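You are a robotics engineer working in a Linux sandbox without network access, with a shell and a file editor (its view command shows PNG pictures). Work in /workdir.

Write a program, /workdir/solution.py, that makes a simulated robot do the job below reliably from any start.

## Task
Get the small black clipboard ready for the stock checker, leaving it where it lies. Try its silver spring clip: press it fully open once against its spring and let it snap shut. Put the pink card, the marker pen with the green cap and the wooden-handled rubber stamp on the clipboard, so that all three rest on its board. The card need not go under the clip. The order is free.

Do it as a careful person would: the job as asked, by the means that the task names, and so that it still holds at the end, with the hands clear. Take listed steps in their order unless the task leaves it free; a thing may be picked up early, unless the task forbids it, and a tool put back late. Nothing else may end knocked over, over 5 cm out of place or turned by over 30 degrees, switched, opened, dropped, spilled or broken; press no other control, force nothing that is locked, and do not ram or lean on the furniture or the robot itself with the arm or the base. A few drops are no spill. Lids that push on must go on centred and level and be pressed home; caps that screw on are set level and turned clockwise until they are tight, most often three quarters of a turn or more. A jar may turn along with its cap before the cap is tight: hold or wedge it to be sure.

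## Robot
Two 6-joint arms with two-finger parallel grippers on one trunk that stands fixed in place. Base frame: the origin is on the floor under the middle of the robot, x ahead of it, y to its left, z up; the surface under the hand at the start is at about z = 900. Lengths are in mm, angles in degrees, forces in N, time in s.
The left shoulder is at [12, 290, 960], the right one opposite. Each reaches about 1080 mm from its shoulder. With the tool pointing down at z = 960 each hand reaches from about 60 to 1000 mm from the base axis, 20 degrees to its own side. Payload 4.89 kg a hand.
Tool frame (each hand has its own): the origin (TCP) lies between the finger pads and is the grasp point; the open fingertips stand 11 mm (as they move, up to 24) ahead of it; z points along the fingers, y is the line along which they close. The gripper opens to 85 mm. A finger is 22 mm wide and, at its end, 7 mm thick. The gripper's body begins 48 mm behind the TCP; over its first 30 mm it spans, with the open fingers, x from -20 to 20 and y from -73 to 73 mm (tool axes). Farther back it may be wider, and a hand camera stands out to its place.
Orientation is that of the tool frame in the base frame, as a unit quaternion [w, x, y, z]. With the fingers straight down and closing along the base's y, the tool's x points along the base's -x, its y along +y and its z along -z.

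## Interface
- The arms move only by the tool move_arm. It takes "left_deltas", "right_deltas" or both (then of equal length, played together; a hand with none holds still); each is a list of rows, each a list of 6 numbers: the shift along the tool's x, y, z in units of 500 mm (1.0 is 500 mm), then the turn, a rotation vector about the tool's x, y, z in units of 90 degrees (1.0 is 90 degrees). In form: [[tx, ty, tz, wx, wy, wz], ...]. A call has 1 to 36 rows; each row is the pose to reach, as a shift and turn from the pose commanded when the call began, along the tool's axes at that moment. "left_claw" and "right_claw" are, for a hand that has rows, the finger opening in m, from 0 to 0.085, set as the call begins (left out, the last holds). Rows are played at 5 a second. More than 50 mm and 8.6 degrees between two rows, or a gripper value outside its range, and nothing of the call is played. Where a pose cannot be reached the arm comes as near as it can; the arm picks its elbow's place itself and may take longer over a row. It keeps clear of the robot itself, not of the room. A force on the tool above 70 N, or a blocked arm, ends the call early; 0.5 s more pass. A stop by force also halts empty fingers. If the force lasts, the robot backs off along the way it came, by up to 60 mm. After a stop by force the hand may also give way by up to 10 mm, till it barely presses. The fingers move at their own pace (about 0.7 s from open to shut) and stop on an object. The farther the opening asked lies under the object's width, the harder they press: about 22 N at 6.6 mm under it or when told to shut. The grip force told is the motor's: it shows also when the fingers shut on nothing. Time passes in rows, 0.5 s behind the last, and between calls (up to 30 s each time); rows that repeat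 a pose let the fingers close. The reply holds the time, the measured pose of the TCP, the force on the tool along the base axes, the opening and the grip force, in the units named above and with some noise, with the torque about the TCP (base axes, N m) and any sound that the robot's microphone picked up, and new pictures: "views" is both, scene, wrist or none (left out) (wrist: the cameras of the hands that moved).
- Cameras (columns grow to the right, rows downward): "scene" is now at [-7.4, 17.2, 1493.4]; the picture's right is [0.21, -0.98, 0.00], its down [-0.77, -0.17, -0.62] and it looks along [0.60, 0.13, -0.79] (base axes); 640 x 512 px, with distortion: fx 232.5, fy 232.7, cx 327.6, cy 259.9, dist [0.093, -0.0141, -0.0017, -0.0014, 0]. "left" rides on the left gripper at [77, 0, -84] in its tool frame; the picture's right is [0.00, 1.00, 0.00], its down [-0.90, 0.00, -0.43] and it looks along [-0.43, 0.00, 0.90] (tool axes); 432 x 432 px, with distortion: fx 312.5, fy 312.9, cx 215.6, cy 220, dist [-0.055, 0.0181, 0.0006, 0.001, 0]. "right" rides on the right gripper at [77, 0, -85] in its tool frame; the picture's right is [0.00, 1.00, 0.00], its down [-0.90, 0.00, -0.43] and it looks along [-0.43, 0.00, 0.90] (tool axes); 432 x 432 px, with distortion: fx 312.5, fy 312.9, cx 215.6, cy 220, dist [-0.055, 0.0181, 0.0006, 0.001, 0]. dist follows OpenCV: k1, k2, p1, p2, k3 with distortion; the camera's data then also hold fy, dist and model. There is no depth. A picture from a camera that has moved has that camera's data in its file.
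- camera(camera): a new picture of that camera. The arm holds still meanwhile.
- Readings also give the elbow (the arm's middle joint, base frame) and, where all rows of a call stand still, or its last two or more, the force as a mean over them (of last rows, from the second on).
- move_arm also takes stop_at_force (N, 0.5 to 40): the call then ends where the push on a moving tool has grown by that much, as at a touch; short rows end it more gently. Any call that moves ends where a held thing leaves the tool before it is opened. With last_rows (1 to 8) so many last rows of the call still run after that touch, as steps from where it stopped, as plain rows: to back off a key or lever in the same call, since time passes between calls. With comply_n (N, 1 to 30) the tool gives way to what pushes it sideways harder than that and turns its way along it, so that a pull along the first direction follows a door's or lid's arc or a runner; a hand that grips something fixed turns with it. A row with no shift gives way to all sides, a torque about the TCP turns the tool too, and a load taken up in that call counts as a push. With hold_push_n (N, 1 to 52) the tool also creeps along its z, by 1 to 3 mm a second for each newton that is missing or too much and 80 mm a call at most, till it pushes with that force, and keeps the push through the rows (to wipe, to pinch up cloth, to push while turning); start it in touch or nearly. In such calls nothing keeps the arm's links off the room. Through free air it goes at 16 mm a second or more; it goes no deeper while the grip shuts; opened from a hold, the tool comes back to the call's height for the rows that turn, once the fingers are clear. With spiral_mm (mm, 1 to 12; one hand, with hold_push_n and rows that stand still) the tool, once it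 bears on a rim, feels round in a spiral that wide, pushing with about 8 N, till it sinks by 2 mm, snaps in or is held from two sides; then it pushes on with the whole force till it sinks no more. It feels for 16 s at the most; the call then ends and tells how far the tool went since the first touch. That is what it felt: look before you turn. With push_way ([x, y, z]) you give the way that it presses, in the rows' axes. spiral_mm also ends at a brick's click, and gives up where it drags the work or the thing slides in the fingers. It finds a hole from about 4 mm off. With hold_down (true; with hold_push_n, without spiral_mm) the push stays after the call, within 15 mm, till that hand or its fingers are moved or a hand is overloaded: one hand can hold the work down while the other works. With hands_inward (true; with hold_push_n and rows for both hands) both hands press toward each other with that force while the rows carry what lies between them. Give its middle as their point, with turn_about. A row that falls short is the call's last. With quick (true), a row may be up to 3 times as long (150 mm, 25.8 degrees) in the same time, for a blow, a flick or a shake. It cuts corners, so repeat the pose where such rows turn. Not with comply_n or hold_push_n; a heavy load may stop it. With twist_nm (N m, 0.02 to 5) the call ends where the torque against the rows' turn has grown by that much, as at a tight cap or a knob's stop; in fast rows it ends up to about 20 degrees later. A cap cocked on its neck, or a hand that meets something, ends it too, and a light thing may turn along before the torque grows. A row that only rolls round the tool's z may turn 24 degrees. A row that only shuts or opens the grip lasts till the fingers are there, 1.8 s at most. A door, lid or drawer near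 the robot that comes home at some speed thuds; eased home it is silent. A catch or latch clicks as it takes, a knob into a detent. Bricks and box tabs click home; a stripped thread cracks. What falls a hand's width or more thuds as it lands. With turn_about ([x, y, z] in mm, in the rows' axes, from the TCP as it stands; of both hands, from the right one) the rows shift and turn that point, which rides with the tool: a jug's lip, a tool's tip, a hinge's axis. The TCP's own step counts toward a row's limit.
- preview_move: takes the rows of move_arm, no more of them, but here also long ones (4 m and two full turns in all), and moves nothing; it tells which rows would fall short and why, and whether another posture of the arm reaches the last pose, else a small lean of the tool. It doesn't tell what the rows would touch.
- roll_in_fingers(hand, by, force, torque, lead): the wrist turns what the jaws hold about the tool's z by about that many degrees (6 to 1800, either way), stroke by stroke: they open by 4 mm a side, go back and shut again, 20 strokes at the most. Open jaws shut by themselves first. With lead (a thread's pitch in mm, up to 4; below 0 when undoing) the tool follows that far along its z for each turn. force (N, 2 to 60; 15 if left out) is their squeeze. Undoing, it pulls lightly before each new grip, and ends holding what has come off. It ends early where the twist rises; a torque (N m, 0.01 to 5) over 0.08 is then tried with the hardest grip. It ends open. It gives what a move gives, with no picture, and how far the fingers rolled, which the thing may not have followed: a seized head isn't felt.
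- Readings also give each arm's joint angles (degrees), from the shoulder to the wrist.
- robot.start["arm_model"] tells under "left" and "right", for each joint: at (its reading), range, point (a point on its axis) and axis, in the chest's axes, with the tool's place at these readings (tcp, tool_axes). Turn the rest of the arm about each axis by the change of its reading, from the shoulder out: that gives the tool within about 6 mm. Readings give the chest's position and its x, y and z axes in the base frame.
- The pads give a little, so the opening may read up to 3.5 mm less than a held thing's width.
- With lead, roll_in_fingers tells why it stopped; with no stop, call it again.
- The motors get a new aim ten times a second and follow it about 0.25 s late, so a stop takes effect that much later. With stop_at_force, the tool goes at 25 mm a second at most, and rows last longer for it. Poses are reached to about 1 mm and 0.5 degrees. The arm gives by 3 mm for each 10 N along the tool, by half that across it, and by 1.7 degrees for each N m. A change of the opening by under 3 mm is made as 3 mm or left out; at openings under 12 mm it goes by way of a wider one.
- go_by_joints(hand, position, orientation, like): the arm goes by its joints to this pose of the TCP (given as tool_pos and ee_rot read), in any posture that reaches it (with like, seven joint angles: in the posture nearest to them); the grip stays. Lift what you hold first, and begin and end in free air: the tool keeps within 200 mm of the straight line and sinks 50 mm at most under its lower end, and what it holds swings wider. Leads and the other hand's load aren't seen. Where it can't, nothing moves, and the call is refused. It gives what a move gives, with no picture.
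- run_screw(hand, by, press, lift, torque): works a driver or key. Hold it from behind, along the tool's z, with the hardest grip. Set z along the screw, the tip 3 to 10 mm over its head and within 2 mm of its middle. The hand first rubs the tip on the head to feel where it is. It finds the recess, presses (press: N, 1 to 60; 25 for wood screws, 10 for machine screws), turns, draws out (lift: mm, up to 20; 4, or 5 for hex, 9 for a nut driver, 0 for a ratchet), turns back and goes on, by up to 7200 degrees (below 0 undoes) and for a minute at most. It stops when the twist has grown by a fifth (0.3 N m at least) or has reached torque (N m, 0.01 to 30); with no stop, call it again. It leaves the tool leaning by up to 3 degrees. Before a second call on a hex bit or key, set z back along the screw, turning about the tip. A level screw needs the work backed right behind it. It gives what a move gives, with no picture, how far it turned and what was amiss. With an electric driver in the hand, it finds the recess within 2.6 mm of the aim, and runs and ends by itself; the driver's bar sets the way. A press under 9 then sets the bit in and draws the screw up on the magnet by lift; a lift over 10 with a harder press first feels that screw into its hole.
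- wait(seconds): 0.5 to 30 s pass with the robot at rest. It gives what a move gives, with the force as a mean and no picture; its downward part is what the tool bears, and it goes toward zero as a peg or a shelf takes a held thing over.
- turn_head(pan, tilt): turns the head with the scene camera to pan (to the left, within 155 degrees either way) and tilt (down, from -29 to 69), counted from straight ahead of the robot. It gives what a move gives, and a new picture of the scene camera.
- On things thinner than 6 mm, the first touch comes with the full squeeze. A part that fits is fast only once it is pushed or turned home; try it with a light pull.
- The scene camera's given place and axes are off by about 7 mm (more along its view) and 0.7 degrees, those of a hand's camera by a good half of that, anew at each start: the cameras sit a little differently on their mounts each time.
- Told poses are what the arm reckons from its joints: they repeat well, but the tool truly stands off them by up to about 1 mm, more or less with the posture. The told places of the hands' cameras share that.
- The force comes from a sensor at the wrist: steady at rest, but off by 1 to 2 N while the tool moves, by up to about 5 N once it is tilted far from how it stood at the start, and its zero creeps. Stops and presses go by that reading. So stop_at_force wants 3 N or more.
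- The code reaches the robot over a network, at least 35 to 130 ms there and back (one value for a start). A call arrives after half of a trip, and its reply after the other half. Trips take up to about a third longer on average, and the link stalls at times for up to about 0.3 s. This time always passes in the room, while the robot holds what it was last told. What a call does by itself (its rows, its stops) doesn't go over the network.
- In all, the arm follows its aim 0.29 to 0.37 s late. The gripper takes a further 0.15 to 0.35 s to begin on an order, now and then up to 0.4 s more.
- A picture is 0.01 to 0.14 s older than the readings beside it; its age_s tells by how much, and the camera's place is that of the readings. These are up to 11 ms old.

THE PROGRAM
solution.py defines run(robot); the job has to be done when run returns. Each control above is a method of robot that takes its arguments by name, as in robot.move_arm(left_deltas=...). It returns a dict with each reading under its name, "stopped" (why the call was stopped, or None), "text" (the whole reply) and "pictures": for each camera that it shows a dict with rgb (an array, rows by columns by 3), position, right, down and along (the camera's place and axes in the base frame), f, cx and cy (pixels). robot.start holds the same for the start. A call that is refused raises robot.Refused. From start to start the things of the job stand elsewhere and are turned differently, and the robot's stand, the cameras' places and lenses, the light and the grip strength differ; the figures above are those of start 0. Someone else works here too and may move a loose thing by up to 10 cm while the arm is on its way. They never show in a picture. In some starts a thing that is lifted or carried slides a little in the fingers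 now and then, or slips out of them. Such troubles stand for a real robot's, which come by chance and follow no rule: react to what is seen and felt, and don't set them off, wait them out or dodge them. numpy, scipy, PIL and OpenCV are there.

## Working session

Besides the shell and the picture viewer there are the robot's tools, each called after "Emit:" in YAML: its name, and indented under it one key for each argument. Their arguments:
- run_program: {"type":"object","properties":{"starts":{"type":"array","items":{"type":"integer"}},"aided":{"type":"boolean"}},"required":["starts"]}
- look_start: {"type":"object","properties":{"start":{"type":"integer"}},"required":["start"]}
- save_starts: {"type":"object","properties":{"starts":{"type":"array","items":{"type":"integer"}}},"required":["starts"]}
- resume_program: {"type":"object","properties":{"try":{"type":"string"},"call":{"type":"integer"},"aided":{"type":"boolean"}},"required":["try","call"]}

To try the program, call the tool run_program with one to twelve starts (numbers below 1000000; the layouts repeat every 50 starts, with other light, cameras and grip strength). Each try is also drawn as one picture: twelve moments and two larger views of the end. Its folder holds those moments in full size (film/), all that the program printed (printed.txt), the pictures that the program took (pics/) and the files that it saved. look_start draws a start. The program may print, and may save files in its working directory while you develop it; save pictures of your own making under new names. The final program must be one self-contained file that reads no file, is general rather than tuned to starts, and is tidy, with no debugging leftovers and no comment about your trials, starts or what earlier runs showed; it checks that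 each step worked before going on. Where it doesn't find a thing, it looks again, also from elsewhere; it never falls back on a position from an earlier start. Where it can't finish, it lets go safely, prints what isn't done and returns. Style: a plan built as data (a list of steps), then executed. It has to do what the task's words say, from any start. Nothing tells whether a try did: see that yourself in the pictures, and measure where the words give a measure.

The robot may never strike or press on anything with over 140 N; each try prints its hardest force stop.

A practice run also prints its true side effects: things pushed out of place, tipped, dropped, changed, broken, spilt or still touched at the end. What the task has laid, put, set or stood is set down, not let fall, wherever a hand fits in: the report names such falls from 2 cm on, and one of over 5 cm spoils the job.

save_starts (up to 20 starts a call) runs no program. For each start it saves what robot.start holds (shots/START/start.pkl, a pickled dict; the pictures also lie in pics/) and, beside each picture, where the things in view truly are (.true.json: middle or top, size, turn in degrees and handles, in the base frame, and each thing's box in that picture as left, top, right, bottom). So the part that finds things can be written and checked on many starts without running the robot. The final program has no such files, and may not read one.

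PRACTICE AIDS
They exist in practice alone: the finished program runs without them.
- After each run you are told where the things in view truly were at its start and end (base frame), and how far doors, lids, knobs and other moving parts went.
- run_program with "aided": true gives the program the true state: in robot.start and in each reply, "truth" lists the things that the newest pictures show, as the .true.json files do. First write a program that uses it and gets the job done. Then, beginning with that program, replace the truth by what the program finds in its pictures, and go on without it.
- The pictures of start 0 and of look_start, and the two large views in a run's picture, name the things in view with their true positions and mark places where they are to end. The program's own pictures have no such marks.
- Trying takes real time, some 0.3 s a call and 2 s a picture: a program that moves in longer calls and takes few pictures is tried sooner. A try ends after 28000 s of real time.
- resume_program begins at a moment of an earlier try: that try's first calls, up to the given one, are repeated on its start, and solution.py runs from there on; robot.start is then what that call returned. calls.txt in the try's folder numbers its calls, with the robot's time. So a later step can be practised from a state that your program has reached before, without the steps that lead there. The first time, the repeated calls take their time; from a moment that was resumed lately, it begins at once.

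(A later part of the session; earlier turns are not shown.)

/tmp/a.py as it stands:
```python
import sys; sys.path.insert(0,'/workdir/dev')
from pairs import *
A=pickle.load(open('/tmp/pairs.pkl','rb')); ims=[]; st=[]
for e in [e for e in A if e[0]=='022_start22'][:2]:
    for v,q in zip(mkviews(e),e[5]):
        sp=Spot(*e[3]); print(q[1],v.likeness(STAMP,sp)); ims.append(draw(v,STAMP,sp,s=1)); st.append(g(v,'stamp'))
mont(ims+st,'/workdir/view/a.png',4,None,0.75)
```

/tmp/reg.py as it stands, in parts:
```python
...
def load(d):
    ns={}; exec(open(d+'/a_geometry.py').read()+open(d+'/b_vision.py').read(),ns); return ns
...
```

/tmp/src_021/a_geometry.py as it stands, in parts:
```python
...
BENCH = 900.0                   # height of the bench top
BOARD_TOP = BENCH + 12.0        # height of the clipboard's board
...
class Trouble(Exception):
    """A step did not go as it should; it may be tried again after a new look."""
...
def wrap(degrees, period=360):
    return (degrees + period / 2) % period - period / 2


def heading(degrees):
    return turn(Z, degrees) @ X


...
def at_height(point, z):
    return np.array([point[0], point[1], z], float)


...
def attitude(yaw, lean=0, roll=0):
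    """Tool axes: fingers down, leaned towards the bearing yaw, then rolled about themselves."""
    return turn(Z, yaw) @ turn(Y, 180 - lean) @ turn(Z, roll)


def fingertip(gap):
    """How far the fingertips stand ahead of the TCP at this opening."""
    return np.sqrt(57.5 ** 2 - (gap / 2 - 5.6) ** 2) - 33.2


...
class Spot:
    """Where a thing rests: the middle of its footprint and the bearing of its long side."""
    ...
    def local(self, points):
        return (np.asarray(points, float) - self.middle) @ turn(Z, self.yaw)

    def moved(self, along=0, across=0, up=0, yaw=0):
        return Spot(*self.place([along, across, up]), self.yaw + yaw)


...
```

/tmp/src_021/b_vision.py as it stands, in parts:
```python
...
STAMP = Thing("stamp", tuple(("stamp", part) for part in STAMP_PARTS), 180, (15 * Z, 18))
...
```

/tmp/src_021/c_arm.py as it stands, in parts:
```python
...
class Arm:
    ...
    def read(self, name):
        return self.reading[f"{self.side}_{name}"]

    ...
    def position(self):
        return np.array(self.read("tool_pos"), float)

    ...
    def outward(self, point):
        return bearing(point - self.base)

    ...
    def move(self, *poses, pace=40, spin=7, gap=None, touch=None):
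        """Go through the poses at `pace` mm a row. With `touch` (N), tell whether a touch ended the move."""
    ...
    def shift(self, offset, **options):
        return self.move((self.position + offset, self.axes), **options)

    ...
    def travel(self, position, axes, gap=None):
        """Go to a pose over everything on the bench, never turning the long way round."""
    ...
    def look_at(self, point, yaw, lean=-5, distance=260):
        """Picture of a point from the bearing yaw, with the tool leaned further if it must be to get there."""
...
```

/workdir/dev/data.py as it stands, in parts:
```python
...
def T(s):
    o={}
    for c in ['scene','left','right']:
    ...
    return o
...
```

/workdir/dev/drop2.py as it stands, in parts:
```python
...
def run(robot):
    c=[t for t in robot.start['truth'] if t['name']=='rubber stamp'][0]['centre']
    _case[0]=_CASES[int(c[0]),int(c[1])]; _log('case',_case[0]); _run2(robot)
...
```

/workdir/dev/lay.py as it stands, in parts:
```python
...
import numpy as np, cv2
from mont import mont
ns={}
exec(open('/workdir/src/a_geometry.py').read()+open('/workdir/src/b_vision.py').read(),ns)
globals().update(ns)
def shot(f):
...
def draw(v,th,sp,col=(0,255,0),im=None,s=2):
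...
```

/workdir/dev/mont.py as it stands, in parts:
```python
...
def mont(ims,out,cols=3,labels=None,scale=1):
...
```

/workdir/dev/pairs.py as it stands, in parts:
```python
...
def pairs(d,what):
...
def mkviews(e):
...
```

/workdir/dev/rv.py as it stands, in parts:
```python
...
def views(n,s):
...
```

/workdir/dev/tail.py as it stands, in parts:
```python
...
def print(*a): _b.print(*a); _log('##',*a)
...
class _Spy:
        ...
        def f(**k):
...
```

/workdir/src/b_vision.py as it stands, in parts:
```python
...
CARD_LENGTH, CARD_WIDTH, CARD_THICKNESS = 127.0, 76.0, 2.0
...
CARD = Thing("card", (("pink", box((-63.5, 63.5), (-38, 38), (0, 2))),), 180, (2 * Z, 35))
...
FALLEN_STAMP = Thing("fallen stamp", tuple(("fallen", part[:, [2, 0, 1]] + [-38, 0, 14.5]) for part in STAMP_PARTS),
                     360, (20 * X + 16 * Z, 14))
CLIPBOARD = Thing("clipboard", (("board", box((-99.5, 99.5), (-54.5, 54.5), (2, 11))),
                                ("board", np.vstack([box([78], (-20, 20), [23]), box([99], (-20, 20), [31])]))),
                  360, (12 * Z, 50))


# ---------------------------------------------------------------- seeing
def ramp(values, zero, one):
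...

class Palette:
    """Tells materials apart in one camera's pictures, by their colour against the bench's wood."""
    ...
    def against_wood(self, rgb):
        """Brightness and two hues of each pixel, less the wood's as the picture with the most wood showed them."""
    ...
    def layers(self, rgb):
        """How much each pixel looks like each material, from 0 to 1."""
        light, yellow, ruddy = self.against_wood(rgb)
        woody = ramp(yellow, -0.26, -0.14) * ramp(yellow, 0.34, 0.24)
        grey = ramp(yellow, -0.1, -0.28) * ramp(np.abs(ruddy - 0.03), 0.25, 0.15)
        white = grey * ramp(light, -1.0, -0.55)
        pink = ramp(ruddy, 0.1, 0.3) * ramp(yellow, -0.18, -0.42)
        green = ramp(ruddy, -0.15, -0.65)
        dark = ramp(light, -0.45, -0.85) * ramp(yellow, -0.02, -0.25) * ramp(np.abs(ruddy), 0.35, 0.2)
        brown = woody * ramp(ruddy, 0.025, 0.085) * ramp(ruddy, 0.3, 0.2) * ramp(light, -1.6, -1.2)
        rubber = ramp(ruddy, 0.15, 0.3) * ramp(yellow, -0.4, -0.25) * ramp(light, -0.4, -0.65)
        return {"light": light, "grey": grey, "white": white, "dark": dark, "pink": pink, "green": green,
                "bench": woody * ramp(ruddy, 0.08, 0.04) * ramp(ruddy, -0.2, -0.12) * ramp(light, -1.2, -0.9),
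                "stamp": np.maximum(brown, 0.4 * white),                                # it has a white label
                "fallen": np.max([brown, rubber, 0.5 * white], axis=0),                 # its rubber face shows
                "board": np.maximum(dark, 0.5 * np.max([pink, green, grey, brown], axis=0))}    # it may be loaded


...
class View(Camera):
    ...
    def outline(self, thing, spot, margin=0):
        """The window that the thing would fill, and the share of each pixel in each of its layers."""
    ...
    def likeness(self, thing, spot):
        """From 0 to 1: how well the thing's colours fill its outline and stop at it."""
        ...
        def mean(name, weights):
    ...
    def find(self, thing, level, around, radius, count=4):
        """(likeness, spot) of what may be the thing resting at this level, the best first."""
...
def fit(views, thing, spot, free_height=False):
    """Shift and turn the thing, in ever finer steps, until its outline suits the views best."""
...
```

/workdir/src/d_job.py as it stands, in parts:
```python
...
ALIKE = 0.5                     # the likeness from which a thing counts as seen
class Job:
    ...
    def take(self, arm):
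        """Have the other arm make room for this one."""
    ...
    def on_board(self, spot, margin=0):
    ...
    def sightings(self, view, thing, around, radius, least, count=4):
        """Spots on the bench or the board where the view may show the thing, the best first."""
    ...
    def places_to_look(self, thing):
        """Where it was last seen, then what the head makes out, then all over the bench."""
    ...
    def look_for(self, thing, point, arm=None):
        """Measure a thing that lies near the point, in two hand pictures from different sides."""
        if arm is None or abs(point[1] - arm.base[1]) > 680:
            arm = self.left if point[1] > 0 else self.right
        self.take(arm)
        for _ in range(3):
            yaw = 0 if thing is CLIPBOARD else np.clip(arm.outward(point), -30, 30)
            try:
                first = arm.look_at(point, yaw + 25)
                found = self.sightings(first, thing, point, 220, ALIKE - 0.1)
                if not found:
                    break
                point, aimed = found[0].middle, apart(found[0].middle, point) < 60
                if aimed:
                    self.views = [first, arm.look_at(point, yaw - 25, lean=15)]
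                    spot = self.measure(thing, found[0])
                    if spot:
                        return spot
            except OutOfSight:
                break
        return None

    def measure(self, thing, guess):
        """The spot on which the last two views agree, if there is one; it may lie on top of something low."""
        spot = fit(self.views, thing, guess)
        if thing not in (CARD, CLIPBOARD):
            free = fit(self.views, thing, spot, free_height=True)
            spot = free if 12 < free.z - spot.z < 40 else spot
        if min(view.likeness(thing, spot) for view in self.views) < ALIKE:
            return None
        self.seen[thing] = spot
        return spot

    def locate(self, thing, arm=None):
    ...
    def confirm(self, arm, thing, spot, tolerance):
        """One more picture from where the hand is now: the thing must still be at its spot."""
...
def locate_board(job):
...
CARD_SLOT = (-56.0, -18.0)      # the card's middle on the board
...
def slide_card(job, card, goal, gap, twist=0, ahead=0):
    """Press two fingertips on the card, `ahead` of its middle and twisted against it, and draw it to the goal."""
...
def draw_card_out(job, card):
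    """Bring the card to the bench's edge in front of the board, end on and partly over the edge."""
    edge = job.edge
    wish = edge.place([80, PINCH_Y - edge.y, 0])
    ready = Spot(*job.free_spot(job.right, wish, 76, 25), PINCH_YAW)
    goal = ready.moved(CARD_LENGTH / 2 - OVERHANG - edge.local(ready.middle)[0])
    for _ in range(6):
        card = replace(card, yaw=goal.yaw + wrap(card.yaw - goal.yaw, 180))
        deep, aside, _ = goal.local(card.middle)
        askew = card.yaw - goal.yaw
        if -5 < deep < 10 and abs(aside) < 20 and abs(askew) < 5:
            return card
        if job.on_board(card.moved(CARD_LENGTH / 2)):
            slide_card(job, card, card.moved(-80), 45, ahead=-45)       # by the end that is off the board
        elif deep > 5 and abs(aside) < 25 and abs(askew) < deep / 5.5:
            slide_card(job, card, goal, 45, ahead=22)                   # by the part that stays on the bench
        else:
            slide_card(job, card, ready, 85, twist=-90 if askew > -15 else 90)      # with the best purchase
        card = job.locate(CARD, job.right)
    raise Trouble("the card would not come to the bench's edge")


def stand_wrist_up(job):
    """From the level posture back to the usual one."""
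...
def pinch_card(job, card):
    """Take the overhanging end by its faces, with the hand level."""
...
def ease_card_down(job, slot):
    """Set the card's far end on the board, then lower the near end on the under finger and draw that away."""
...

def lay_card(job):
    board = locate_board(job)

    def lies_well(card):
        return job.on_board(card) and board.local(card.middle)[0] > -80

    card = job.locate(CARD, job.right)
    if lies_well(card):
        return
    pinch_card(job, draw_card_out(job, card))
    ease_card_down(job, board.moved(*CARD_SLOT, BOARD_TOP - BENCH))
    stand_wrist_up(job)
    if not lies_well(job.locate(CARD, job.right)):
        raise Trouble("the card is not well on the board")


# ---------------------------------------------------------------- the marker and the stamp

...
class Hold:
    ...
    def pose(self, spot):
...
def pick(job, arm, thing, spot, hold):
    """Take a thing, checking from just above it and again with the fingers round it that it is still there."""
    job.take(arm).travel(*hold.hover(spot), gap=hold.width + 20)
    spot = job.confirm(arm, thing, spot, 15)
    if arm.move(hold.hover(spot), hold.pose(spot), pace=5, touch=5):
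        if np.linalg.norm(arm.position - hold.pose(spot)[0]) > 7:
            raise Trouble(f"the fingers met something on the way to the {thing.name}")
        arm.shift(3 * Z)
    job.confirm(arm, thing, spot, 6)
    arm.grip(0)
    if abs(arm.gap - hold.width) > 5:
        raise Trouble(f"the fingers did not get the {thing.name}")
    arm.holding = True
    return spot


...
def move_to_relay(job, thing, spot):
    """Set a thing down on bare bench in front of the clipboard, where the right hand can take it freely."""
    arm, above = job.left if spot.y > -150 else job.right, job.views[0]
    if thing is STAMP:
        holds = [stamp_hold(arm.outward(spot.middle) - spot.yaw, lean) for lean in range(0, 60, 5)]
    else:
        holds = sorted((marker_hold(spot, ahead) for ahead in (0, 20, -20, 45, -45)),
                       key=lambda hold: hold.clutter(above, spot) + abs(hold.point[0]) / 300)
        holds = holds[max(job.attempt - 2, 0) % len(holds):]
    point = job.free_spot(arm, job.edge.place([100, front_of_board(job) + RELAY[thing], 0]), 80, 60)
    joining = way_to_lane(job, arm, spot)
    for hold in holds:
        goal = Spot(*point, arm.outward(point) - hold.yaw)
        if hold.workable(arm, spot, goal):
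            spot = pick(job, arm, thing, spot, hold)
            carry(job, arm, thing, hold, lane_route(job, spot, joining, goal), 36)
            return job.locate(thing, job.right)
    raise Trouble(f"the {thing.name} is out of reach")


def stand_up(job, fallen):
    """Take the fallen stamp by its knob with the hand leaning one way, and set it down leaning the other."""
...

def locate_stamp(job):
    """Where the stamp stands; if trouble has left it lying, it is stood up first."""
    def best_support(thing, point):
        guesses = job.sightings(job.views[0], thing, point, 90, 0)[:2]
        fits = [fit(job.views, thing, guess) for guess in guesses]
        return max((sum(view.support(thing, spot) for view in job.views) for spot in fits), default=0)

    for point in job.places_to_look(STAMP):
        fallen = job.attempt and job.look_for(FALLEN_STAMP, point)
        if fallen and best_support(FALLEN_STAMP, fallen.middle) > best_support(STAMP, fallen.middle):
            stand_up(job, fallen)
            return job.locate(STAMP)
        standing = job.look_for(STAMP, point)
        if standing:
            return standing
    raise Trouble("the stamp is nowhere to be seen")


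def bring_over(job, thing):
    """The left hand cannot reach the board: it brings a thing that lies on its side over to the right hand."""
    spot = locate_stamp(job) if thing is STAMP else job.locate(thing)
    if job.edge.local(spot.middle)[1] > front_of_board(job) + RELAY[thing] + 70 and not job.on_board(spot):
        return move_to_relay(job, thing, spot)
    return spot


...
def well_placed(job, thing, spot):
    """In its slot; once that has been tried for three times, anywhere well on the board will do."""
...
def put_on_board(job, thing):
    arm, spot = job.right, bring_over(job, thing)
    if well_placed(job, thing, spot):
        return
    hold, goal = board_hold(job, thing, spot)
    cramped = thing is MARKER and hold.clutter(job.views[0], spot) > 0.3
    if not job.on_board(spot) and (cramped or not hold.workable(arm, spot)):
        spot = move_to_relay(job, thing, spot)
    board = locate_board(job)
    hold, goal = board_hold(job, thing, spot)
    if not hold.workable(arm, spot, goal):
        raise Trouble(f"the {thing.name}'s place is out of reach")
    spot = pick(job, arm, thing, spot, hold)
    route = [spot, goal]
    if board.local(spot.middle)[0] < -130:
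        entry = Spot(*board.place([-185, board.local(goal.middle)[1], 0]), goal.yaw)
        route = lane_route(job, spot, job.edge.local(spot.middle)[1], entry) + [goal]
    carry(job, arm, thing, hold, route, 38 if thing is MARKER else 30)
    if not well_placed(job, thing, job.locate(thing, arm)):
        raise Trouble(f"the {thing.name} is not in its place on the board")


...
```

View /workdir/view/a.png

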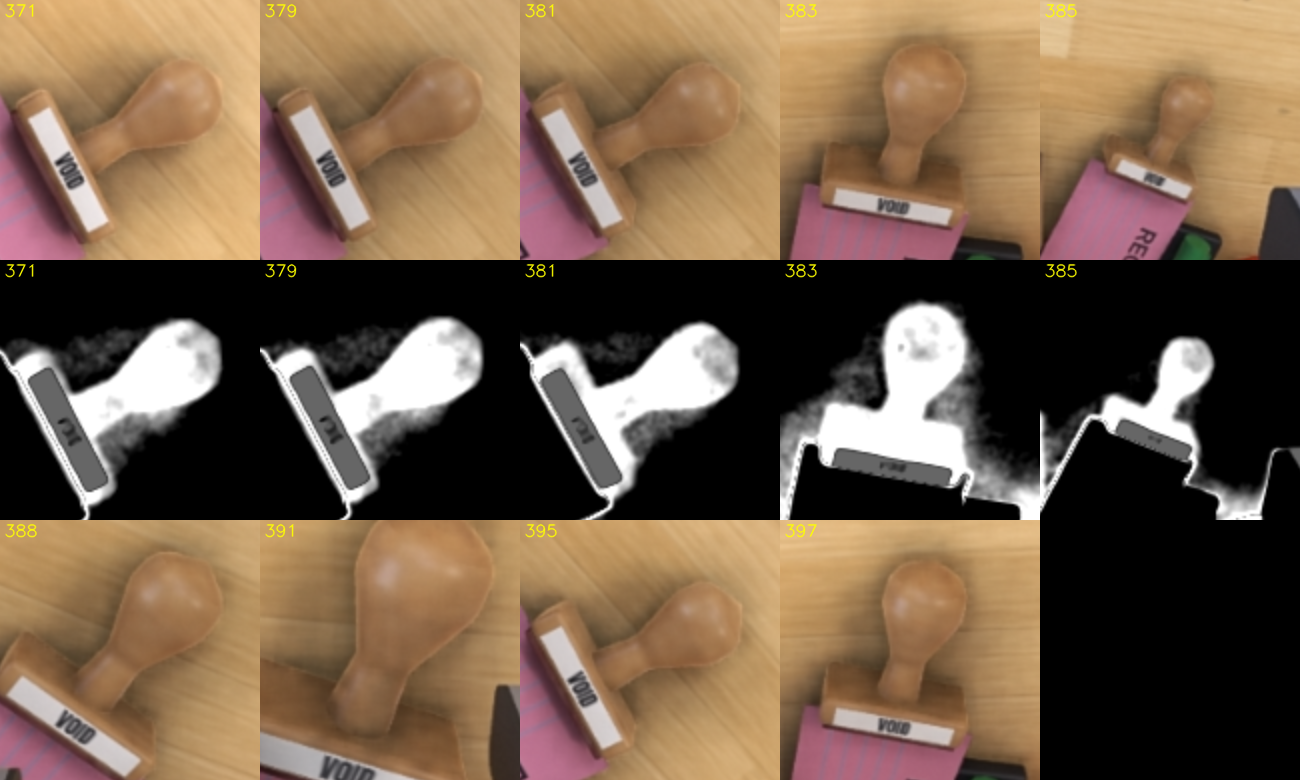

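```bash
cd /workdir && sed -i 's/^from pairs import \*/from pairs import *\nfrom rv import g/' /tmp/a.py && python3 /tmp/a.py
```

```text
(np.float64(0.46454903978052126), (np.float32(0.33365107), np.float32(0.04913473)), np.float32(4.946864)) 0.8400110155344009
(np.float64(0.46454903978052126), (np.float32(0.33365107), np.float32(0.04913473)), np.float32(4.946864)) 0.8314061015844345
(np.float64(0.3710348079561043), (np.float32(0.39305973), np.float32(0.04335904)), np.float32(4.8721633)) 0.805789440870285
(np.float64(0.3710348079561043), (np.float32(0.39305973), np.float32(0.04335904)), np.float32(4.8721633)) 0.5211423337459564
```

View /workdir/view/a.png

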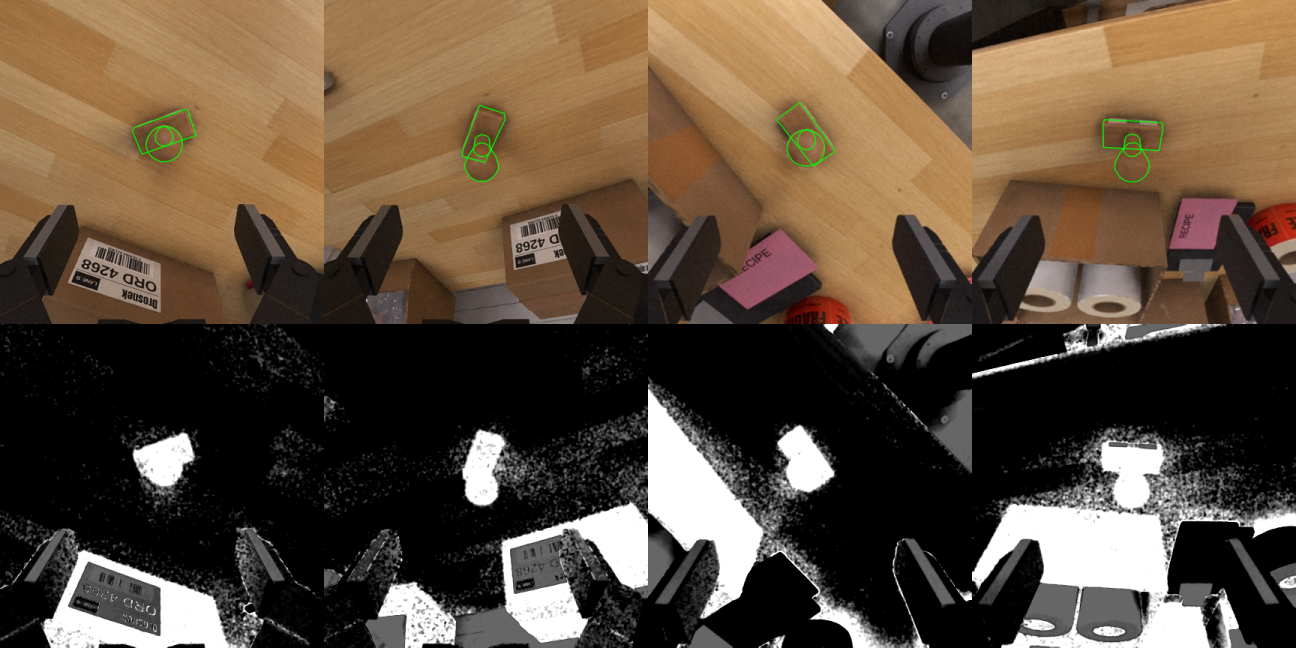

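```bash
cd /workdir && cat > /tmp/a.py <<'E'
import sys; sys.path.insert(0,'/workdir/dev')
from pairs import *
A=pickle.load(open('/tmp/pairs.pkl','rb'))
A=[e for e in A if e[2]=='stamp' and not(e[0]=='022_start17' and e[1]>330)]
D=[]; S=[]
for e in A:
    sp=Spot(*e[3])
    for v,q in zip(mkviews(e),e[5]):
        P=Palette(); P.share,P.hue,P.light=9,q[1][1],q[1][2]; l,y,r=P.against_wood(v.shot['rgb'])
        w,sh=v.outline(STAMP,sp,20); m=(sh['stamp']>0.9).astype(np.uint8); ins=cv2.erode(m,np.ones((5,5)))>0
        ar=(cv2.dilate(m,np.ones((21,21)))-cv2.dilate(m,np.ones((5,5))))>0
        woody=(y[w]>-0.2)&(y[w]<0.3)
        D.append((l[w],y[w],r[w],v.layers['white'][w],ins,ar,e[0],e[1],sp.z))
        if sp.z<905: S.append([np.percentile(a[w][mm&woody],[10,50,90]) for mm in (ins,ar) for a in (r,l)])
S=np.array(S); np.set_printoptions(precision=3,suppress=True,linewidth=150)
for i,n in enumerate(('in r','in l','ar r','ar l')): print(n,'min',S[:,i].min(0),'med',np.median(S[:,i],0),'max',S[:,i].max(0))
def ev(f):
    o=[]
    for l,y,r,wh,ins,ar,*_ in D:
        b=ramp(y,-0.26,-0.14)*ramp(y,0.34,0.24)*f(l,y,r)*ramp(r,0.3,0.2)*ramp(l,-1.6,-1.2); b=np.maximum(b,0.4*wh)
        o.append((b[ins].mean(),b[ar].mean()))
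    o=np.array(o); return np.percentile(o[:,0]-o[:,1],[0,2,10,50]),np.percentile(o[:,0],[0,10]),np.percentile(o[:,1],[90,100])
for a,b in ((.025,.085),(.035,.085),(.04,.09),(.05,.09),(.05,.1),(.06,.1)): print(a,b,ev(lambda l,y,r:ramp(r,a,b)))
for k in (0.03,0.06,-0.03):
    for a,b in ((.025,.085),(.04,.09)): print('k',k,a,b,ev(lambda l,y,r:ramp(r-k*(l+.45),a,b)))
E
python3 /tmp/a.py
```

```text
in r min [0.05  0.065 0.086] med [0.087 0.102 0.117] max [0.105 0.121 0.144]
in l min [-0.898 -0.687 -0.538] med [-0.605 -0.457 -0.329] max [-0.453 -0.323 -0.137]
ar r min [-0.025 -0.005  0.005] med [0.003 0.025 0.044] max [0.033 0.05  0.375]
ar l min [-1.268 -0.675 -0.437] med [-0.483 -0.299 -0.165] max [-0.295 -0.138 -0.005]
0.025 0.085 (array([0.559, 0.676, 0.745, 0.85 ]), array([0.676, 0.922]), array([0.225, 0.418]))
0.035 0.085 (array([0.611, 0.703, 0.77 , 0.884]), array([0.611, 0.914]), array([0.164, 0.315]))
0.04 0.09 (array([0.52 , 0.648, 0.78 , 0.892]), array([0.52 , 0.885]), array([0.142, 0.234]))
0.05 0.09 (array([0.412, 0.575, 0.781, 0.905]), array([0.412, 0.857]), array([0.124, 0.203]))
0.05 0.1 (array([0.335, 0.485, 0.733, 0.873]), array([0.335, 0.781]), array([0.118, 0.198]))
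0.06 0.1 (array([0.222, 0.395, 0.69 , 0.873]), array([0.222, 0.731]), array([0.113, 0.189]))
k 0.03 0.025 0.085 (array([0.527, 0.629, 0.718, 0.833]), array([0.614, 0.909]), array([0.237, 0.45 ]))
k 0.03 0.04 0.09 (array([0.449, 0.589, 0.739, 0.872]), array([0.449, 0.858]), array([0.181, 0.27 ]))
k 0.06 0.025 0.085 (array([0.496, 0.574, 0.68 , 0.817]), array([0.552, 0.88 ]), array([0.266, 0.481]))
k 0.06 0.04 0.09 (array([0.385, 0.537, 0.694, 0.843]), array([0.385, 0.815]), array([0.212, 0.339]))
k -0.03 0.025 0.085 (array([0.579, 0.672, 0.751, 0.858]), array([0.735, 0.932]), array([0.225, 0.386]))
k -0.03 0.04 0.09 (array([0.592, 0.699, 0.804, 0.898]), array([0.592, 0.884]), array([0.123, 0.231]))
```

```bash
cd /workdir && sed -i '/^for a,b in ((.025,.085),(.035/,$d' /tmp/a.py && cat >> /tmp/a.py <<'E'
print(np.corrcoef(S[:,0,1],S[:,2,1])[0,1])
for k in (0,-0.02,-0.03,-0.05):
    for a,b in ((.03,.08),(.035,.075),(.035,.085),(.04,.08)): print('k',k,a,b,ev(lambda l,y,r:ramp(r-k*(l+.45),a,b)))
E
python3 /tmp/a.py | tail -17
```

```text
0.8350114277919137
k 0 0.03 0.08 (array([0.574, 0.699, 0.768, 0.869]), array([0.697, 0.934]), array([0.206, 0.404]))
k 0 0.035 0.075 (array([0.591, 0.709, 0.783, 0.885]), array([0.719, 0.947]), array([0.188, 0.387]))
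k 0 0.035 0.085 (array([0.611, 0.703, 0.77 , 0.884]), array([0.611, 0.914]), array([0.164, 0.315]))
k 0 0.04 0.08 (array([0.623, 0.726, 0.788, 0.899]), array([0.623, 0.924]), array([0.15 , 0.289]))
k -0.02 0.03 0.08 (array([0.597, 0.709, 0.774, 0.876]), array([0.742, 0.943]), array([0.197, 0.38 ]))
k -0.02 0.035 0.075 (array([0.616, 0.722, 0.797, 0.892]), array([0.771, 0.952]), array([0.175, 0.361]))
k -0.02 0.035 0.085 (array([0.659, 0.718, 0.793, 0.891]), array([0.659, 0.914]), array([0.15 , 0.293]))
k -0.02 0.04 0.08 (array([0.678, 0.743, 0.815, 0.906]), array([0.678, 0.933]), array([0.139, 0.265]))
k -0.03 0.03 0.08 (array([0.608, 0.699, 0.776, 0.873]), array([0.764, 0.946]), array([0.198, 0.369]))
k -0.03 0.035 0.075 (array([0.628, 0.717, 0.798, 0.892]), array([0.796, 0.953]), array([0.169, 0.349]))
k -0.03 0.035 0.085 (array([0.682, 0.704, 0.8  , 0.892]), array([0.682, 0.923]), array([0.147, 0.282]))
k -0.03 0.04 0.08 (array([0.705, 0.738, 0.819, 0.908]), array([0.705, 0.939]), array([0.134, 0.254]))
k -0.05 0.03 0.08 (array([0.535, 0.68 , 0.781, 0.871]), array([0.805, 0.945]), array([0.206, 0.361]))
k -0.05 0.035 0.075 (array([0.572, 0.706, 0.805, 0.889]), array([0.842, 0.952]), array([0.172, 0.331]))
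k -0.05 0.035 0.085 (array([0.611, 0.725, 0.813, 0.883]), array([0.724, 0.923]), array([0.145, 0.284]))
k -0.05 0.04 0.08 (array([0.663, 0.757, 0.83 , 0.904]), array([0.757, 0.939]), array([0.129, 0.271]))
```

```bash
cd /workdir && grep -E 'measure clipboard|TEST|measure marker|measure stamp' runs/022_start15/log.txt | cut -c1-75 | tail -18; python3 - <<'E'
p='/workdir/src/b_vision.py'; s=open(p).read()
s=s.replace("brown = woody * ramp(ruddy, 0.025, 0.085) * ramp","brown = woody * ramp(ruddy + 0.03 * light, 0.025, 0.068) * ramp")
s=s.replace('''                  360, (12 * Z, 50))
''','''                  360, (12 * Z, 50))
RIVAL = {STAMP: FALLEN_STAMP, FALLEN_STAMP: STAMP}      # shapes that may be taken for each other
''')
open(p,'w').write(s)
p='/workdir/src/d_job.py'; s=open(p).read()
def rep(a,b):
    global s
    assert s.count(a)==1,(s.count(a),a); s=s.replace(a,b)
rep('''        for _ in range(3):
            yaw = 0 if thing is CLIPBOARD else np.clip(arm.outward(point), -30, 30)
            try:
                first = arm.look_at(point, yaw + 25)
''','''        side = -25 if self.attempt % 2 else 25
        for _ in range(3):
            yaw = 0 if thing is CLIPBOARD else np.clip(arm.outward(point), -30, 30)
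            try:
                first = arm.look_at(point, yaw + side)
''')
rep('''arm.look_at(point, yaw - 25, lean=15)]
                    spot = self.measure(thing, found[0])
                    if spot:
                        return spot
''','''arm.look_at(point, yaw - side, lean=15)]
                    spot = self.measure(thing, found[0])
                    if spot:
                        return spot
                    side = -side
''')
rep('''        spot = fit(self.views, thing, guess)
        if thing not in (CARD, CLIPBOARD):
            free = fit(self.views, thing, spot, free_height=True)
            spot = free if 12 < free.z - spot.z < 40 else spot
        if min(view.likeness(thing, spot) for view in self.views) < ALIKE:
            return None
''','''        def likeness(shape, place):
            return min(view.likeness(shape, place) for view in self.views)

        spot, bar = fit(self.views, thing, guess), ALIKE
        if thing not in (CARD, CLIPBOARD):
            free = fit(self.views, thing, spot, free_height=True)
            spot = free if 12 < free.z - spot.z < 40 else spot
        if thing in RIVAL:
            for place in self.sightings(self.views[0], RIVAL[thing], spot.middle, 60, ALIKE - 0.1)[:2]:
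                bar = max(bar, likeness(RIVAL[thing], fit(self.views, RIVAL[thing], place)))
        if likeness(thing, spot) < bar:
            return None
''')
rep('''        if job.on_board(card.moved(CARD_LENGTH / 2)):
            slide_card(job, card, card.moved(-80), 45, ahead=-45)       # by the end that is off the board
        elif deep > 5''','''        if deep > 5''')
a=s.index('def lay_card(job):'); b=s.index('# ---------------------------------------------------------------- the marker and the stamp')
s=s[:a]+'''def push_card_on(job, card, slot):
    """Shove a card that lies only partly on the board into its slot, both fingertips against its near end."""
    arm, gap = job.take(job.right), 36
    card = replace(card, yaw=slot.yaw + wrap(card.yaw - slot.yaw, 180))
    low = BENCH + fingertip(gap)

    def behind(spot, room, z):
        return at_height(spot.place([-CARD_LENGTH / 2 - 11 - room, 0, 0]), z), attitude(spot.yaw)

    arm.travel(*behind(card, 12, low + 30), gap=gap)
    if not arm.move(behind(card, 12, low - 10), pace=2, touch=3) or arm.position[2] > low + 5:
        raise Trouble("the fingers found no bare bench behind the card")
    low = arm.position[2] + 0.3 * max(arm.read("wrist_force")[2], 0) + 0.3
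    arm.move(behind(card, 0, low), behind(slot, 0, low), pace=4, spin=2, touch=7)
    job.seen[CARD] = slot
    arm.shift(-12 * heading(slot.yaw), pace=6)


def lay_card(job):
    def reaches_board(card):
        return any(job.on_board(card.moved(end), margin=5) for end in (-CARD_LENGTH / 2, 0, CARD_LENGTH / 2))

    slot = locate_board(job).moved(*CARD_SLOT, BOARD_TOP - BENCH)
    card = job.locate(CARD, job.right)
    if not reaches_board(card):
        pinch_card(job, draw_card_out(job, card))
        ease_card_down(job, slot)
        stand_wrist_up(job)
        card = job.locate(CARD, job.right)
    if reaches_board(card) and slot.local(card.middle)[0] < -8:
        push_card_on(job, card, slot)
        card = job.locate(CARD, job.right)
    if not job.on_board(card, margin=20):
        raise Trouble("the card is not well on the board")


'''+s[b:]
rep('''        if np.linalg.norm(arm.position - hold.pose(spot)[0]) > 7:
            raise Trouble(f"the fingers met something on the way to the {thing.name}")
        arm.shift(3 * Z)
''','''        short = np.linalg.norm(arm.position - hold.pose(spot)[0])
        half_on_board = spot.z < BOARD_TOP and job.on_board(spot.moved(*hold.point), margin=-30)
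        if short > (18 if half_on_board else 7):
            raise Trouble(f"the fingers met something on the way to the {thing.name}")
        arm.shift(3 * Z)
        spot = job.confirm(arm, thing, spot.moved(up=short + 3), 15)
''')
a=s.index('def locate_stamp(job):'); b=s.index('def bring_over(')
s=s[:a]+'''def locate_upright(job, thing, arm=None):
    """Where the thing rests; if trouble has left the stamp lying on its side, it is stood up first."""
    for point in job.places_to_look(thing):
        spot = job.look_for(thing, point, arm)
        if spot:
            return spot
        fallen = thing is STAMP and job.look_for(FALLEN_STAMP, point, arm)
        if fallen:
            stand_up(job, fallen)
            return job.locate(STAMP)
    raise Trouble(f"the {thing.name} is nowhere to be seen")


'''+s[b:]
rep("    spot = locate_stamp(job) if thing is STAMP else job.locate(thing)\n","    spot = locate_upright(job, thing)\n")
rep("            return job.locate(thing, job.right)\n","            return locate_upright(job, thing, job.right)\n")
rep("if not well_placed(job, thing, job.locate(thing, arm)):","if not well_placed(job, thing, locate_upright(job, thing, arm)):")
open(p,'w').write(s)
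E
cat > /tmp/reg.py <<'E'
import sys; sys.path.insert(0,'/workdir/dev')
import numpy as np,glob,json,cv2
from lay import shot
import data
def load(d):
    ns={}; exec(open(d+'/a_geometry.py').read()+open(d+'/b_vision.py').read(),ns); return ns
O,N=load('/tmp/src_021'),load('/workdir/src')
for d in sorted(glob.glob('/workdir/runs/02[12]_*')+glob.glob('/workdir/runs/018_*')):
    s=int(d.split('start')[1])%50; T=data.T(s); sh=shot(sorted(glob.glob(d+'/pics/*scene.png'))[1]); out=[]
    for ns in (O,N):
        v=ns['View'](sh,ns['Palette']()); c=np.array(T['rubber stamp']['centre'])
        r=[(l,p) for l,p in v.find(ns['STAMP'],900,np.array([770,0,900.]),620,12) if 380<p.x<1130]
        k=[i for i,(l,p) in enumerate(r) if np.hypot(p.x-c[0],p.y-c[1])<40]
        out.append((k[0],round(r[k[0]][0],2)) if k else None)
    print(d[-12:],out,end=' | ')
E
python3 /tmp/reg.py
```

```text
   232 measure marker (679.2,270.2,900.0,90.0) [0.87, 0.85] err(-0.8,0.5,0.
   251 measure marker (595.9,-140.8,900.0,-46.5) [0.89, 0.9] err(-1.1,-0.1,
   255 measure clipboard (833.2,-224.3,900.0,-12.2) [0.98, 0.98] err(-1.8,0
## put the marker on the board: TEST dropped
   269 measure marker (694.1,-157.2,900.0,-16.5) [0.89, 0.86] err(1.0,1.5,2
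   287 measure marker (565.7,-193.2,900.0,22.8) [0.95, 0.88] err(0.5,1.5,3.
   291 measure clipboard (833.1,-224.5,900.0,-12.2) [0.97, 0.97] err(-1.9,0
   307 measure marker (813.4,-185.8,912.0,-12.8) [0.89, 0.75] err(0.5,0.5,3
   311 measure stamp (593.8,-296.1,900.0,28.2) [0.91, 0.74] err(-0.2,0.9,0.
   315 measure clipboard (839.8,-226.6,900.0,-12.8) [0.98, 0.97] err(-2.2,0
## put the stamp on the board: TEST dropped
   341 measure stamp (703.6,-216.2,900.0,78.0) [0.85, 0.75] err(-2.4,0.8,0.
   359 measure stamp (592.3,-297.6,900.0,75.5) [0.92, 0.68] err(-0.7,1.4,0.
   363 measure clipboard (840.0,-226.7,900.0,-13.0) [0.98, 0.83] err(-2.0,0
   379 measure stamp (861.9,-250.6,912.0,80.2) [0.83, 0.7] err(-0.1,1.4,0.0
   383 measure clipboard (839.8,-226.7,900.0,-12.8) [0.83, 0.75] err(-2.2,0
   383 measure marker (814.0,-185.6,912.0,-12.8) [0.84, 0.78] err(1.1,0.6,3
   383 measure stamp (862.4,-251.1,912.0,79.8) [0.8, 0.64] err(0.4,0.9,0.0,
/018_start11 [(0, 0.65), (0, 0.67)] | /018_start16 [(0, 0.71), (0, 0.73)] | s/018_start2 [(0, 0.76), (0, 0.76)] | /018_start20 [(0, 0.84), (0, 0.84)] | /018_start24 [(0, 0.74), (0, 0.81)] | s/018_start5 [(0, 0.63), (0, 0.65)] | s/018_start7 [(0, 0.78), (0, 0.78)] | s/018_start9 [(0, 0.78), (0, 0.81)] | s/021_start1 [(0, 0.7), (0, 0.65)] | /021_start10 [(0, 0.7), (0, 0.68)] | /021_start12 [(0, 0.43), (0, 0.76)] | /021_start14 [(0, 0.85), (0, 0.85)] | s/021_start3 [(0, 0.76), (0, 0.75)] | s/021_start4 [(0, 0.61), (0, 0.64)] | /021_start55 [(0, 0.73), (0, 0.73)] | s/021_start6 [(0, 0.77), (0, 0.8)] | /021_start74 [(0, 0.72), (0, 0.76)] | s/021_start8 [(0, 0.81), (0, 0.8)] | /022_start15 [(0, 0.79), (0, 0.8)] | /022_start17 [(0, 0.75), (0, 0.74)] | /022_start18 [(0, 0.75), (0, 0.76)] | /022_start19 [(0, 0.72), (0, 0.71)] | /022_start21 [(0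, 0.65), (0, 0.64)] | /022_start22 [(0, 0.82), (0, 0.81)] | 
```

```bash
cd /workdir && sed -n '/ 287 measure marker/,/ 315 measure/p' runs/022_start15/log.txt | cut -c1-130; sed -n '291,316p' runs/022_start15/calls.txt | cut -c1-60 | tr '\n' ';'; cat > /tmp/a.py <<'E'
import sys; sys.path.insert(0,'/workdir/dev')
from pairs import *
A=pairs('/workdir/runs/022_start15','clipboard|marker'); ims=[]
for e in A:
    if e[1] in(291,307,315):
        for v in mkviews(e):
            im=draw(v,CLIPBOARD,Spot(833.1,-224.5,900,-12.2),s=1); ims.append(im); print(e[1],fit([v],CLIPBOARD,Spot(833.1,-224.5,900,-12.2)))
mont(ims,'/workdir/view/a.png',3,None,1)
E
python3 /tmp/a.py | sed 's/np.float64//g'; grep -E 'measure clipboard' runs/022_start18/log.txt | cut -c1-60
```

```text
   287 measure marker (565.7,-193.2,900.0,22.8) [0.95, 0.88] err(0.5,1.5,3.0,0.9)
   291 measure clipboard (833.1,-224.5,900.0,-12.2) [0.97, 0.97] err(-1.9,0.5,0.0,-0.2)
   294 confirm marker d [0.1 0.3] 0.0 0.95 err(0.6,1.8,3.0,0.9)
   296 confirm marker d [0.2 0.1] 0.2 0.9 err(0.9,1.9,3.0,1.2)
     297 grip 0 [ 608.9 -174.1  927.7] 16.8 39.7
     301 grip 29 [ 859.9 -196.5  941.2] 28.3 0.1
   307 measure marker (813.4,-185.8,912.0,-12.8) [0.89, 0.75] err(0.5,0.5,3.0,1.0)
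307 623.4 put the stamp on the board
   311 measure stamp (593.8,-296.1,900.0,28.2) [0.91, 0.74] err(-0.2,0.9,0.0,0.2)
   315 measure clipboard (839.8,-226.6,900.0,-12.8) [0.98, 0.97] err(-2.2,0.4,0.0,0.2)
291 588.9 s camera;292 591.5 s move_arm;293 595.5 s move_arm;294 595.5 s camera;295 599.3 s move_arm;296 599.4 s camera;297 601.9 s move_arm;298 603.8 s move_arm;299 608.2 s move_arm;300 612.0 s move_arm;301 614.3 s move_arm;302 616.4 s move_arm;303 618.2 s move_arm;304 620.7 s move_arm;305 620.8 s camera;306 623.4 s move_arm;307 623.5 s camera;308 626.1 s move_arm;309 626.1 s camera;310 628.8 s move_arm;311 628.9 s camera;312 631.5 s move_arm;313 631.6 s camera;314 634.2 s move_arm;315 634.3 s camera;316 636.9 s move_arm;291 Spot(x=833.1, y=-224.5, z=900, yaw=-12.199999999999989)
291 Spot(x=(833.2056623982278), y=(-224.01129205285696), z=(900.0), yaw=(-12.199999999999989))
307 Spot(x=(839.9734922789975), y=(-227.01590335344096), z=(900.0), yaw=(-12.699999999999989))
307 Spot(x=(839.3371093820979), y=(-226.36891366522426), z=(900.0), yaw=(-13.199999999999989))
315 Spot(x=(839.7497519288344), y=(-226.60174696793118), z=(900.0), yaw=(-12.949999999999989))
315 Spot(x=(839.9428890805391), y=(-225.97502124230883), z=(900.0), yaw=(-12.949999999999989))
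   43 measure clipboard (734.2,-176.7,900.0,-12.2) [0.99, 0.
   47 measure clipboard (734.2,-176.9,900.0,-12.0) [0.99, 0.
   129 measure clipboard (733.0,-176.3,900.0,-12.2) [0.99, 0
   230 measure clipboard (733.2,-176.4,900.0,-12.2) [0.99, 0
   331 measure clipboard (733.7,-176.4,900.0,-12.0) [0.99, 0
   430 measure clipboard (738.4,-177.0,900.0,-12.5) [0.99, 0
   521 measure clipboard (737.4,-176.9,900.0,-12.2) [0.99, 0
   538 measure clipboard (737.8,-177.2,900.0,-12.5) [0.98, 0
   562 measure clipboard (737.8,-176.5,900.0,-12.8) [0.96, 0
   588 measure clipboard (738.0,-176.6,900.0,-12.8) [0.87, 0
   608 measure clipboard (737.9,-177.2,900.0,-12.5) [0.93, 0
```

View /workdir/view/a.png

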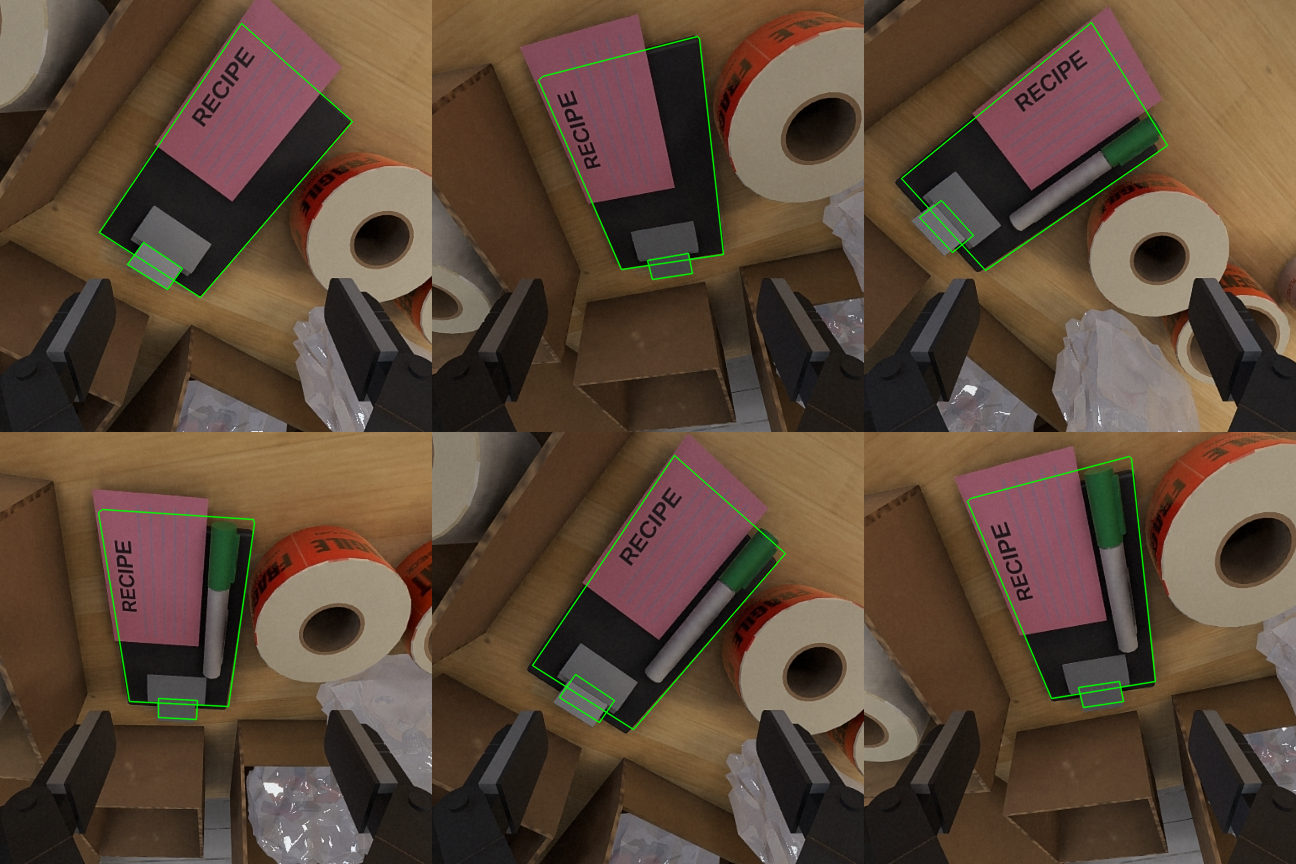

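```bash
cd /workdir && cat > solution.py <<'E'
def run(robot):
    print(robot.start['text'][:600])
    r=robot.camera(camera='right')
    for t in r.get('truth') or []:
        if 'marker' in t['name'] or 'clipboard' in t['name']: print(t['name'],t['centre'],t['foot_top_z'])
    robot.turn_head(pan=-15,tilt=36)
E
```

```text
(no output)
```

Emit:
resume_program:
  try: "runs/022_start15"
  call: 299
  aided: true

```text
start 15: the program crashed; ended at 608 s after 1 calls; force stops 0; side effects: marker is still touched; picture: runs/023_start15/film.png
truly, at the start (base frame, mm): small clipboard clip middle [909.0, -241.0, 920.0], turned to -0.0 degrees (shut 0.0, open 25.0); index card middle [581.0, -262.0, 901.0], turned -104.0 degrees; small clipboard middle [835.0, -225.0, 909.0], turned -102.0 degrees; marker pen middle [680.0, 277.0, 908.0], turned 0.0 degrees; rubber stamp middle [770.0, 321.0, 939.0], turned -107.0 degrees; white label roll middle [793.0, -369.0, 958.0], turned -90.0 degrees; sachet middle [614.0, 136.0, 908.0]; white label roll middle [757.0, -453.0, 958.0], turned -90.0 degrees; low open carton middle [780.0, -412.0, 952.0], turned -107.0 degrees; sachet middle [644.0, 26.0, 908.0]; marker cap middle [680.0, 222.0, 910.0], turned 0.0 degrees; label roll middle [738.0, 60.0, 937.0], turned -80.0 degrees; label roll middle [815.0, -105.0, 929.0], turned -70.0 degrees; handwritten note middle [605.0, -615.0, 900.0], its own corners [[569.0, -541.0, 901.0], [542.0, -668.0, 900.0], [640.0, -689.0, 900.0], [667.0, -562.0, 900.0]], 100% lying open; label roll middle [828.0, 5.0, 929.0], turned -20.0 degrees
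truly, at the end (base frame, mm): small clipboard clip middle [917.0, -245.0, 920.0], turned to -0.0 degrees (shut 0.0, open 25.0); index card middle [777.0, -233.0, 913.0], turned 168.0 degrees; small clipboard middle [843.0, -228.0, 909.0], turned -103.0 degrees; marker pen middle [821.0, -191.0, 936.0], turned -103.0 degrees; rubber stamp middle [594.0, -298.0, 939.0], turned -152.0 degrees; marker cap middle [769.0, -179.0, 925.0], turned -103.0 degrees; label roll middle [815.0, -105.0, 929.0], turned -70.0 degrees; white label roll middle [793.0, -369.0, 958.0], turned -90.0 degrees; label roll middle [828.0, 5.0, 929.0], turned -20.0 degrees; wad of clear bags middle [940.0, 3.0, 963.0]; low open carton middle [780.0, -412.0, 952.0], turned -107.0 degrees; small open carton middle [1065.0, -315.0, 950.0], turned -99.0 degrees; clear bag of clips middle [1102.0, -108.0, 950.0]; label roll middle [738.0, 60.0, 937.0], turned -80.0 degrees; cardboard pick box middle [1106.0, -107.0, 1061.0], turned -99.0 degrees; sachet middle [644.0, 26.0, 908.0]
truly, parts that move: small clipboard clip turns from 0 (shut) to 25 (open) degrees: -0 at the start, -0 to -0 on the way, -0 at the end; tape gun pressure roller turns from 0 (shut) to 360 (open) degrees: -0 at the start, -0 to -0 on the way, -0 at the end
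clock: 607.8
left_tool_pos: [402.2, 483.3, 1160.1]
left_ee_rot: [-0.001, 0.003, 1.0, 0.0]
left_wrist_force: [0.0, 0.7, -1.1]
left_wrist_torque: [-0.08, 0.0, 0.0]
left_finger_gap: 85.0
left_grasp_force: 0.1
left_joint angles: [-33.1, -23.2, 0.0, 105.6, 82.4, 90.0, -33.4]
left_elbow: [-76.0, 322.9, 1350.8]
right_tool_pos: [860.7, -199.7, 965.5]
right_ee_rot: [0.003, 0.109, 0.994, -0.001]
right_wrist_force: [-1.3, 0.4, 1.1]
right_wrist_torque: [-0.03, -0.11, 0.03]
right_finger_gap: 16.8
right_grasp_force: 40.0
right_joint angles: [6.2, 50.4, 0.0, 43.1, 93.7, 90.2, 18.6]
right_elbow: [385.0, -377.
Traceback (most recent call last):
  File "solution.py", line 5, in run
    if 'marker' in t['name'] or 'clipboard' in t['name']: print(t['name'],t['centre'],t['foot_top_z'])
                                                                                      ~^^^^^^^^^^^^^^
KeyError: 'foot_top_z'
```

```bash
cd /workdir && grep -E 'grip 0' runs/021_start1/log.txt runs/022_start21/log.txt | cut -c1-90; cat > solution.py <<'E'
import numpy as np
def run(robot):
    def look(tag):
        r=robot.camera(camera='right'); T={t['name']:np.array(t['centre']) for t in r['truth'] if t['centre'][1]<600}
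        print(tag,r['clock'],r['right_tool_pos'],T.get('marker pen'),T.get('marker cap'))
    look('gripped')
    robot.move_arm(right_deltas=[[0,0,-k*7.6/500,0,0,0] for k in (1,2,3,4,5,5)]); look('lifted')
    for k in range(3):
        robot.wait(seconds=1.5); look('waited')
    for s in (1,-1):
        robot.move_arm(right_deltas=[[s*k*20/500,0,0,0,0,0] for k in (1,2,3,3)]); look('moved')
E
```

```text
runs/021_start1/log.txt:     100 grip 0 [ 457.1 -150.2  901.6] 2.3 29.8
runs/021_start1/log.txt:     126 grip 0 [714.3 443.7 964.2] 30.4 35.2
runs/021_start1/log.txt:     151 grip 0 [679.3 272.2 927.5] 16.8 35.7
runs/021_start1/log.txt:     172 grip 0 [ 620.8 -169.1  927.7] 16.8 35.9
runs/021_start1/log.txt:     204 grip 0 [ 593.4 -294.1  964.7] 31.4 36.0
runs/022_start21/log.txt:     87 grip 0 [ 406.3 -147.   901.6] 2.3 25.2
runs/022_start21/log.txt:     92 grip 0 [ 644.5 -212.2  969.5] 0.0 25.0
runs/022_start21/log.txt:     120 grip 0 [812.3 237.1 964. ] 31.1 30.4
runs/022_start21/log.txt:     145 grip 0 [629.3 271.1 927.7] 16.7 30.8
runs/022_start21/log.txt:     166 grip 0 [ 576.1 -178.4  927.6] 17.3 30.6
runs/022_start21/log.txt:     184 grip 0 [ 652.7 -159.3  927.7] 16.7 30.5
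runs/022_start21/log.txt:     204 grip 0 [ 558.5 -103.1  927.3] 16.7 30.2
runs/022_start21/log.txt:     228 grip 0 [ 549.4 -298.3  964.6] 31.1 30.9
runs/022_start21/log.txt:     248 grip 0 [ 653.6 -207.2  964. ] 30.8 31.3
runs/022_start21/log.txt:     268 grip 0 [ 547.5 -297.6  964.8] 31.1 30.8
```

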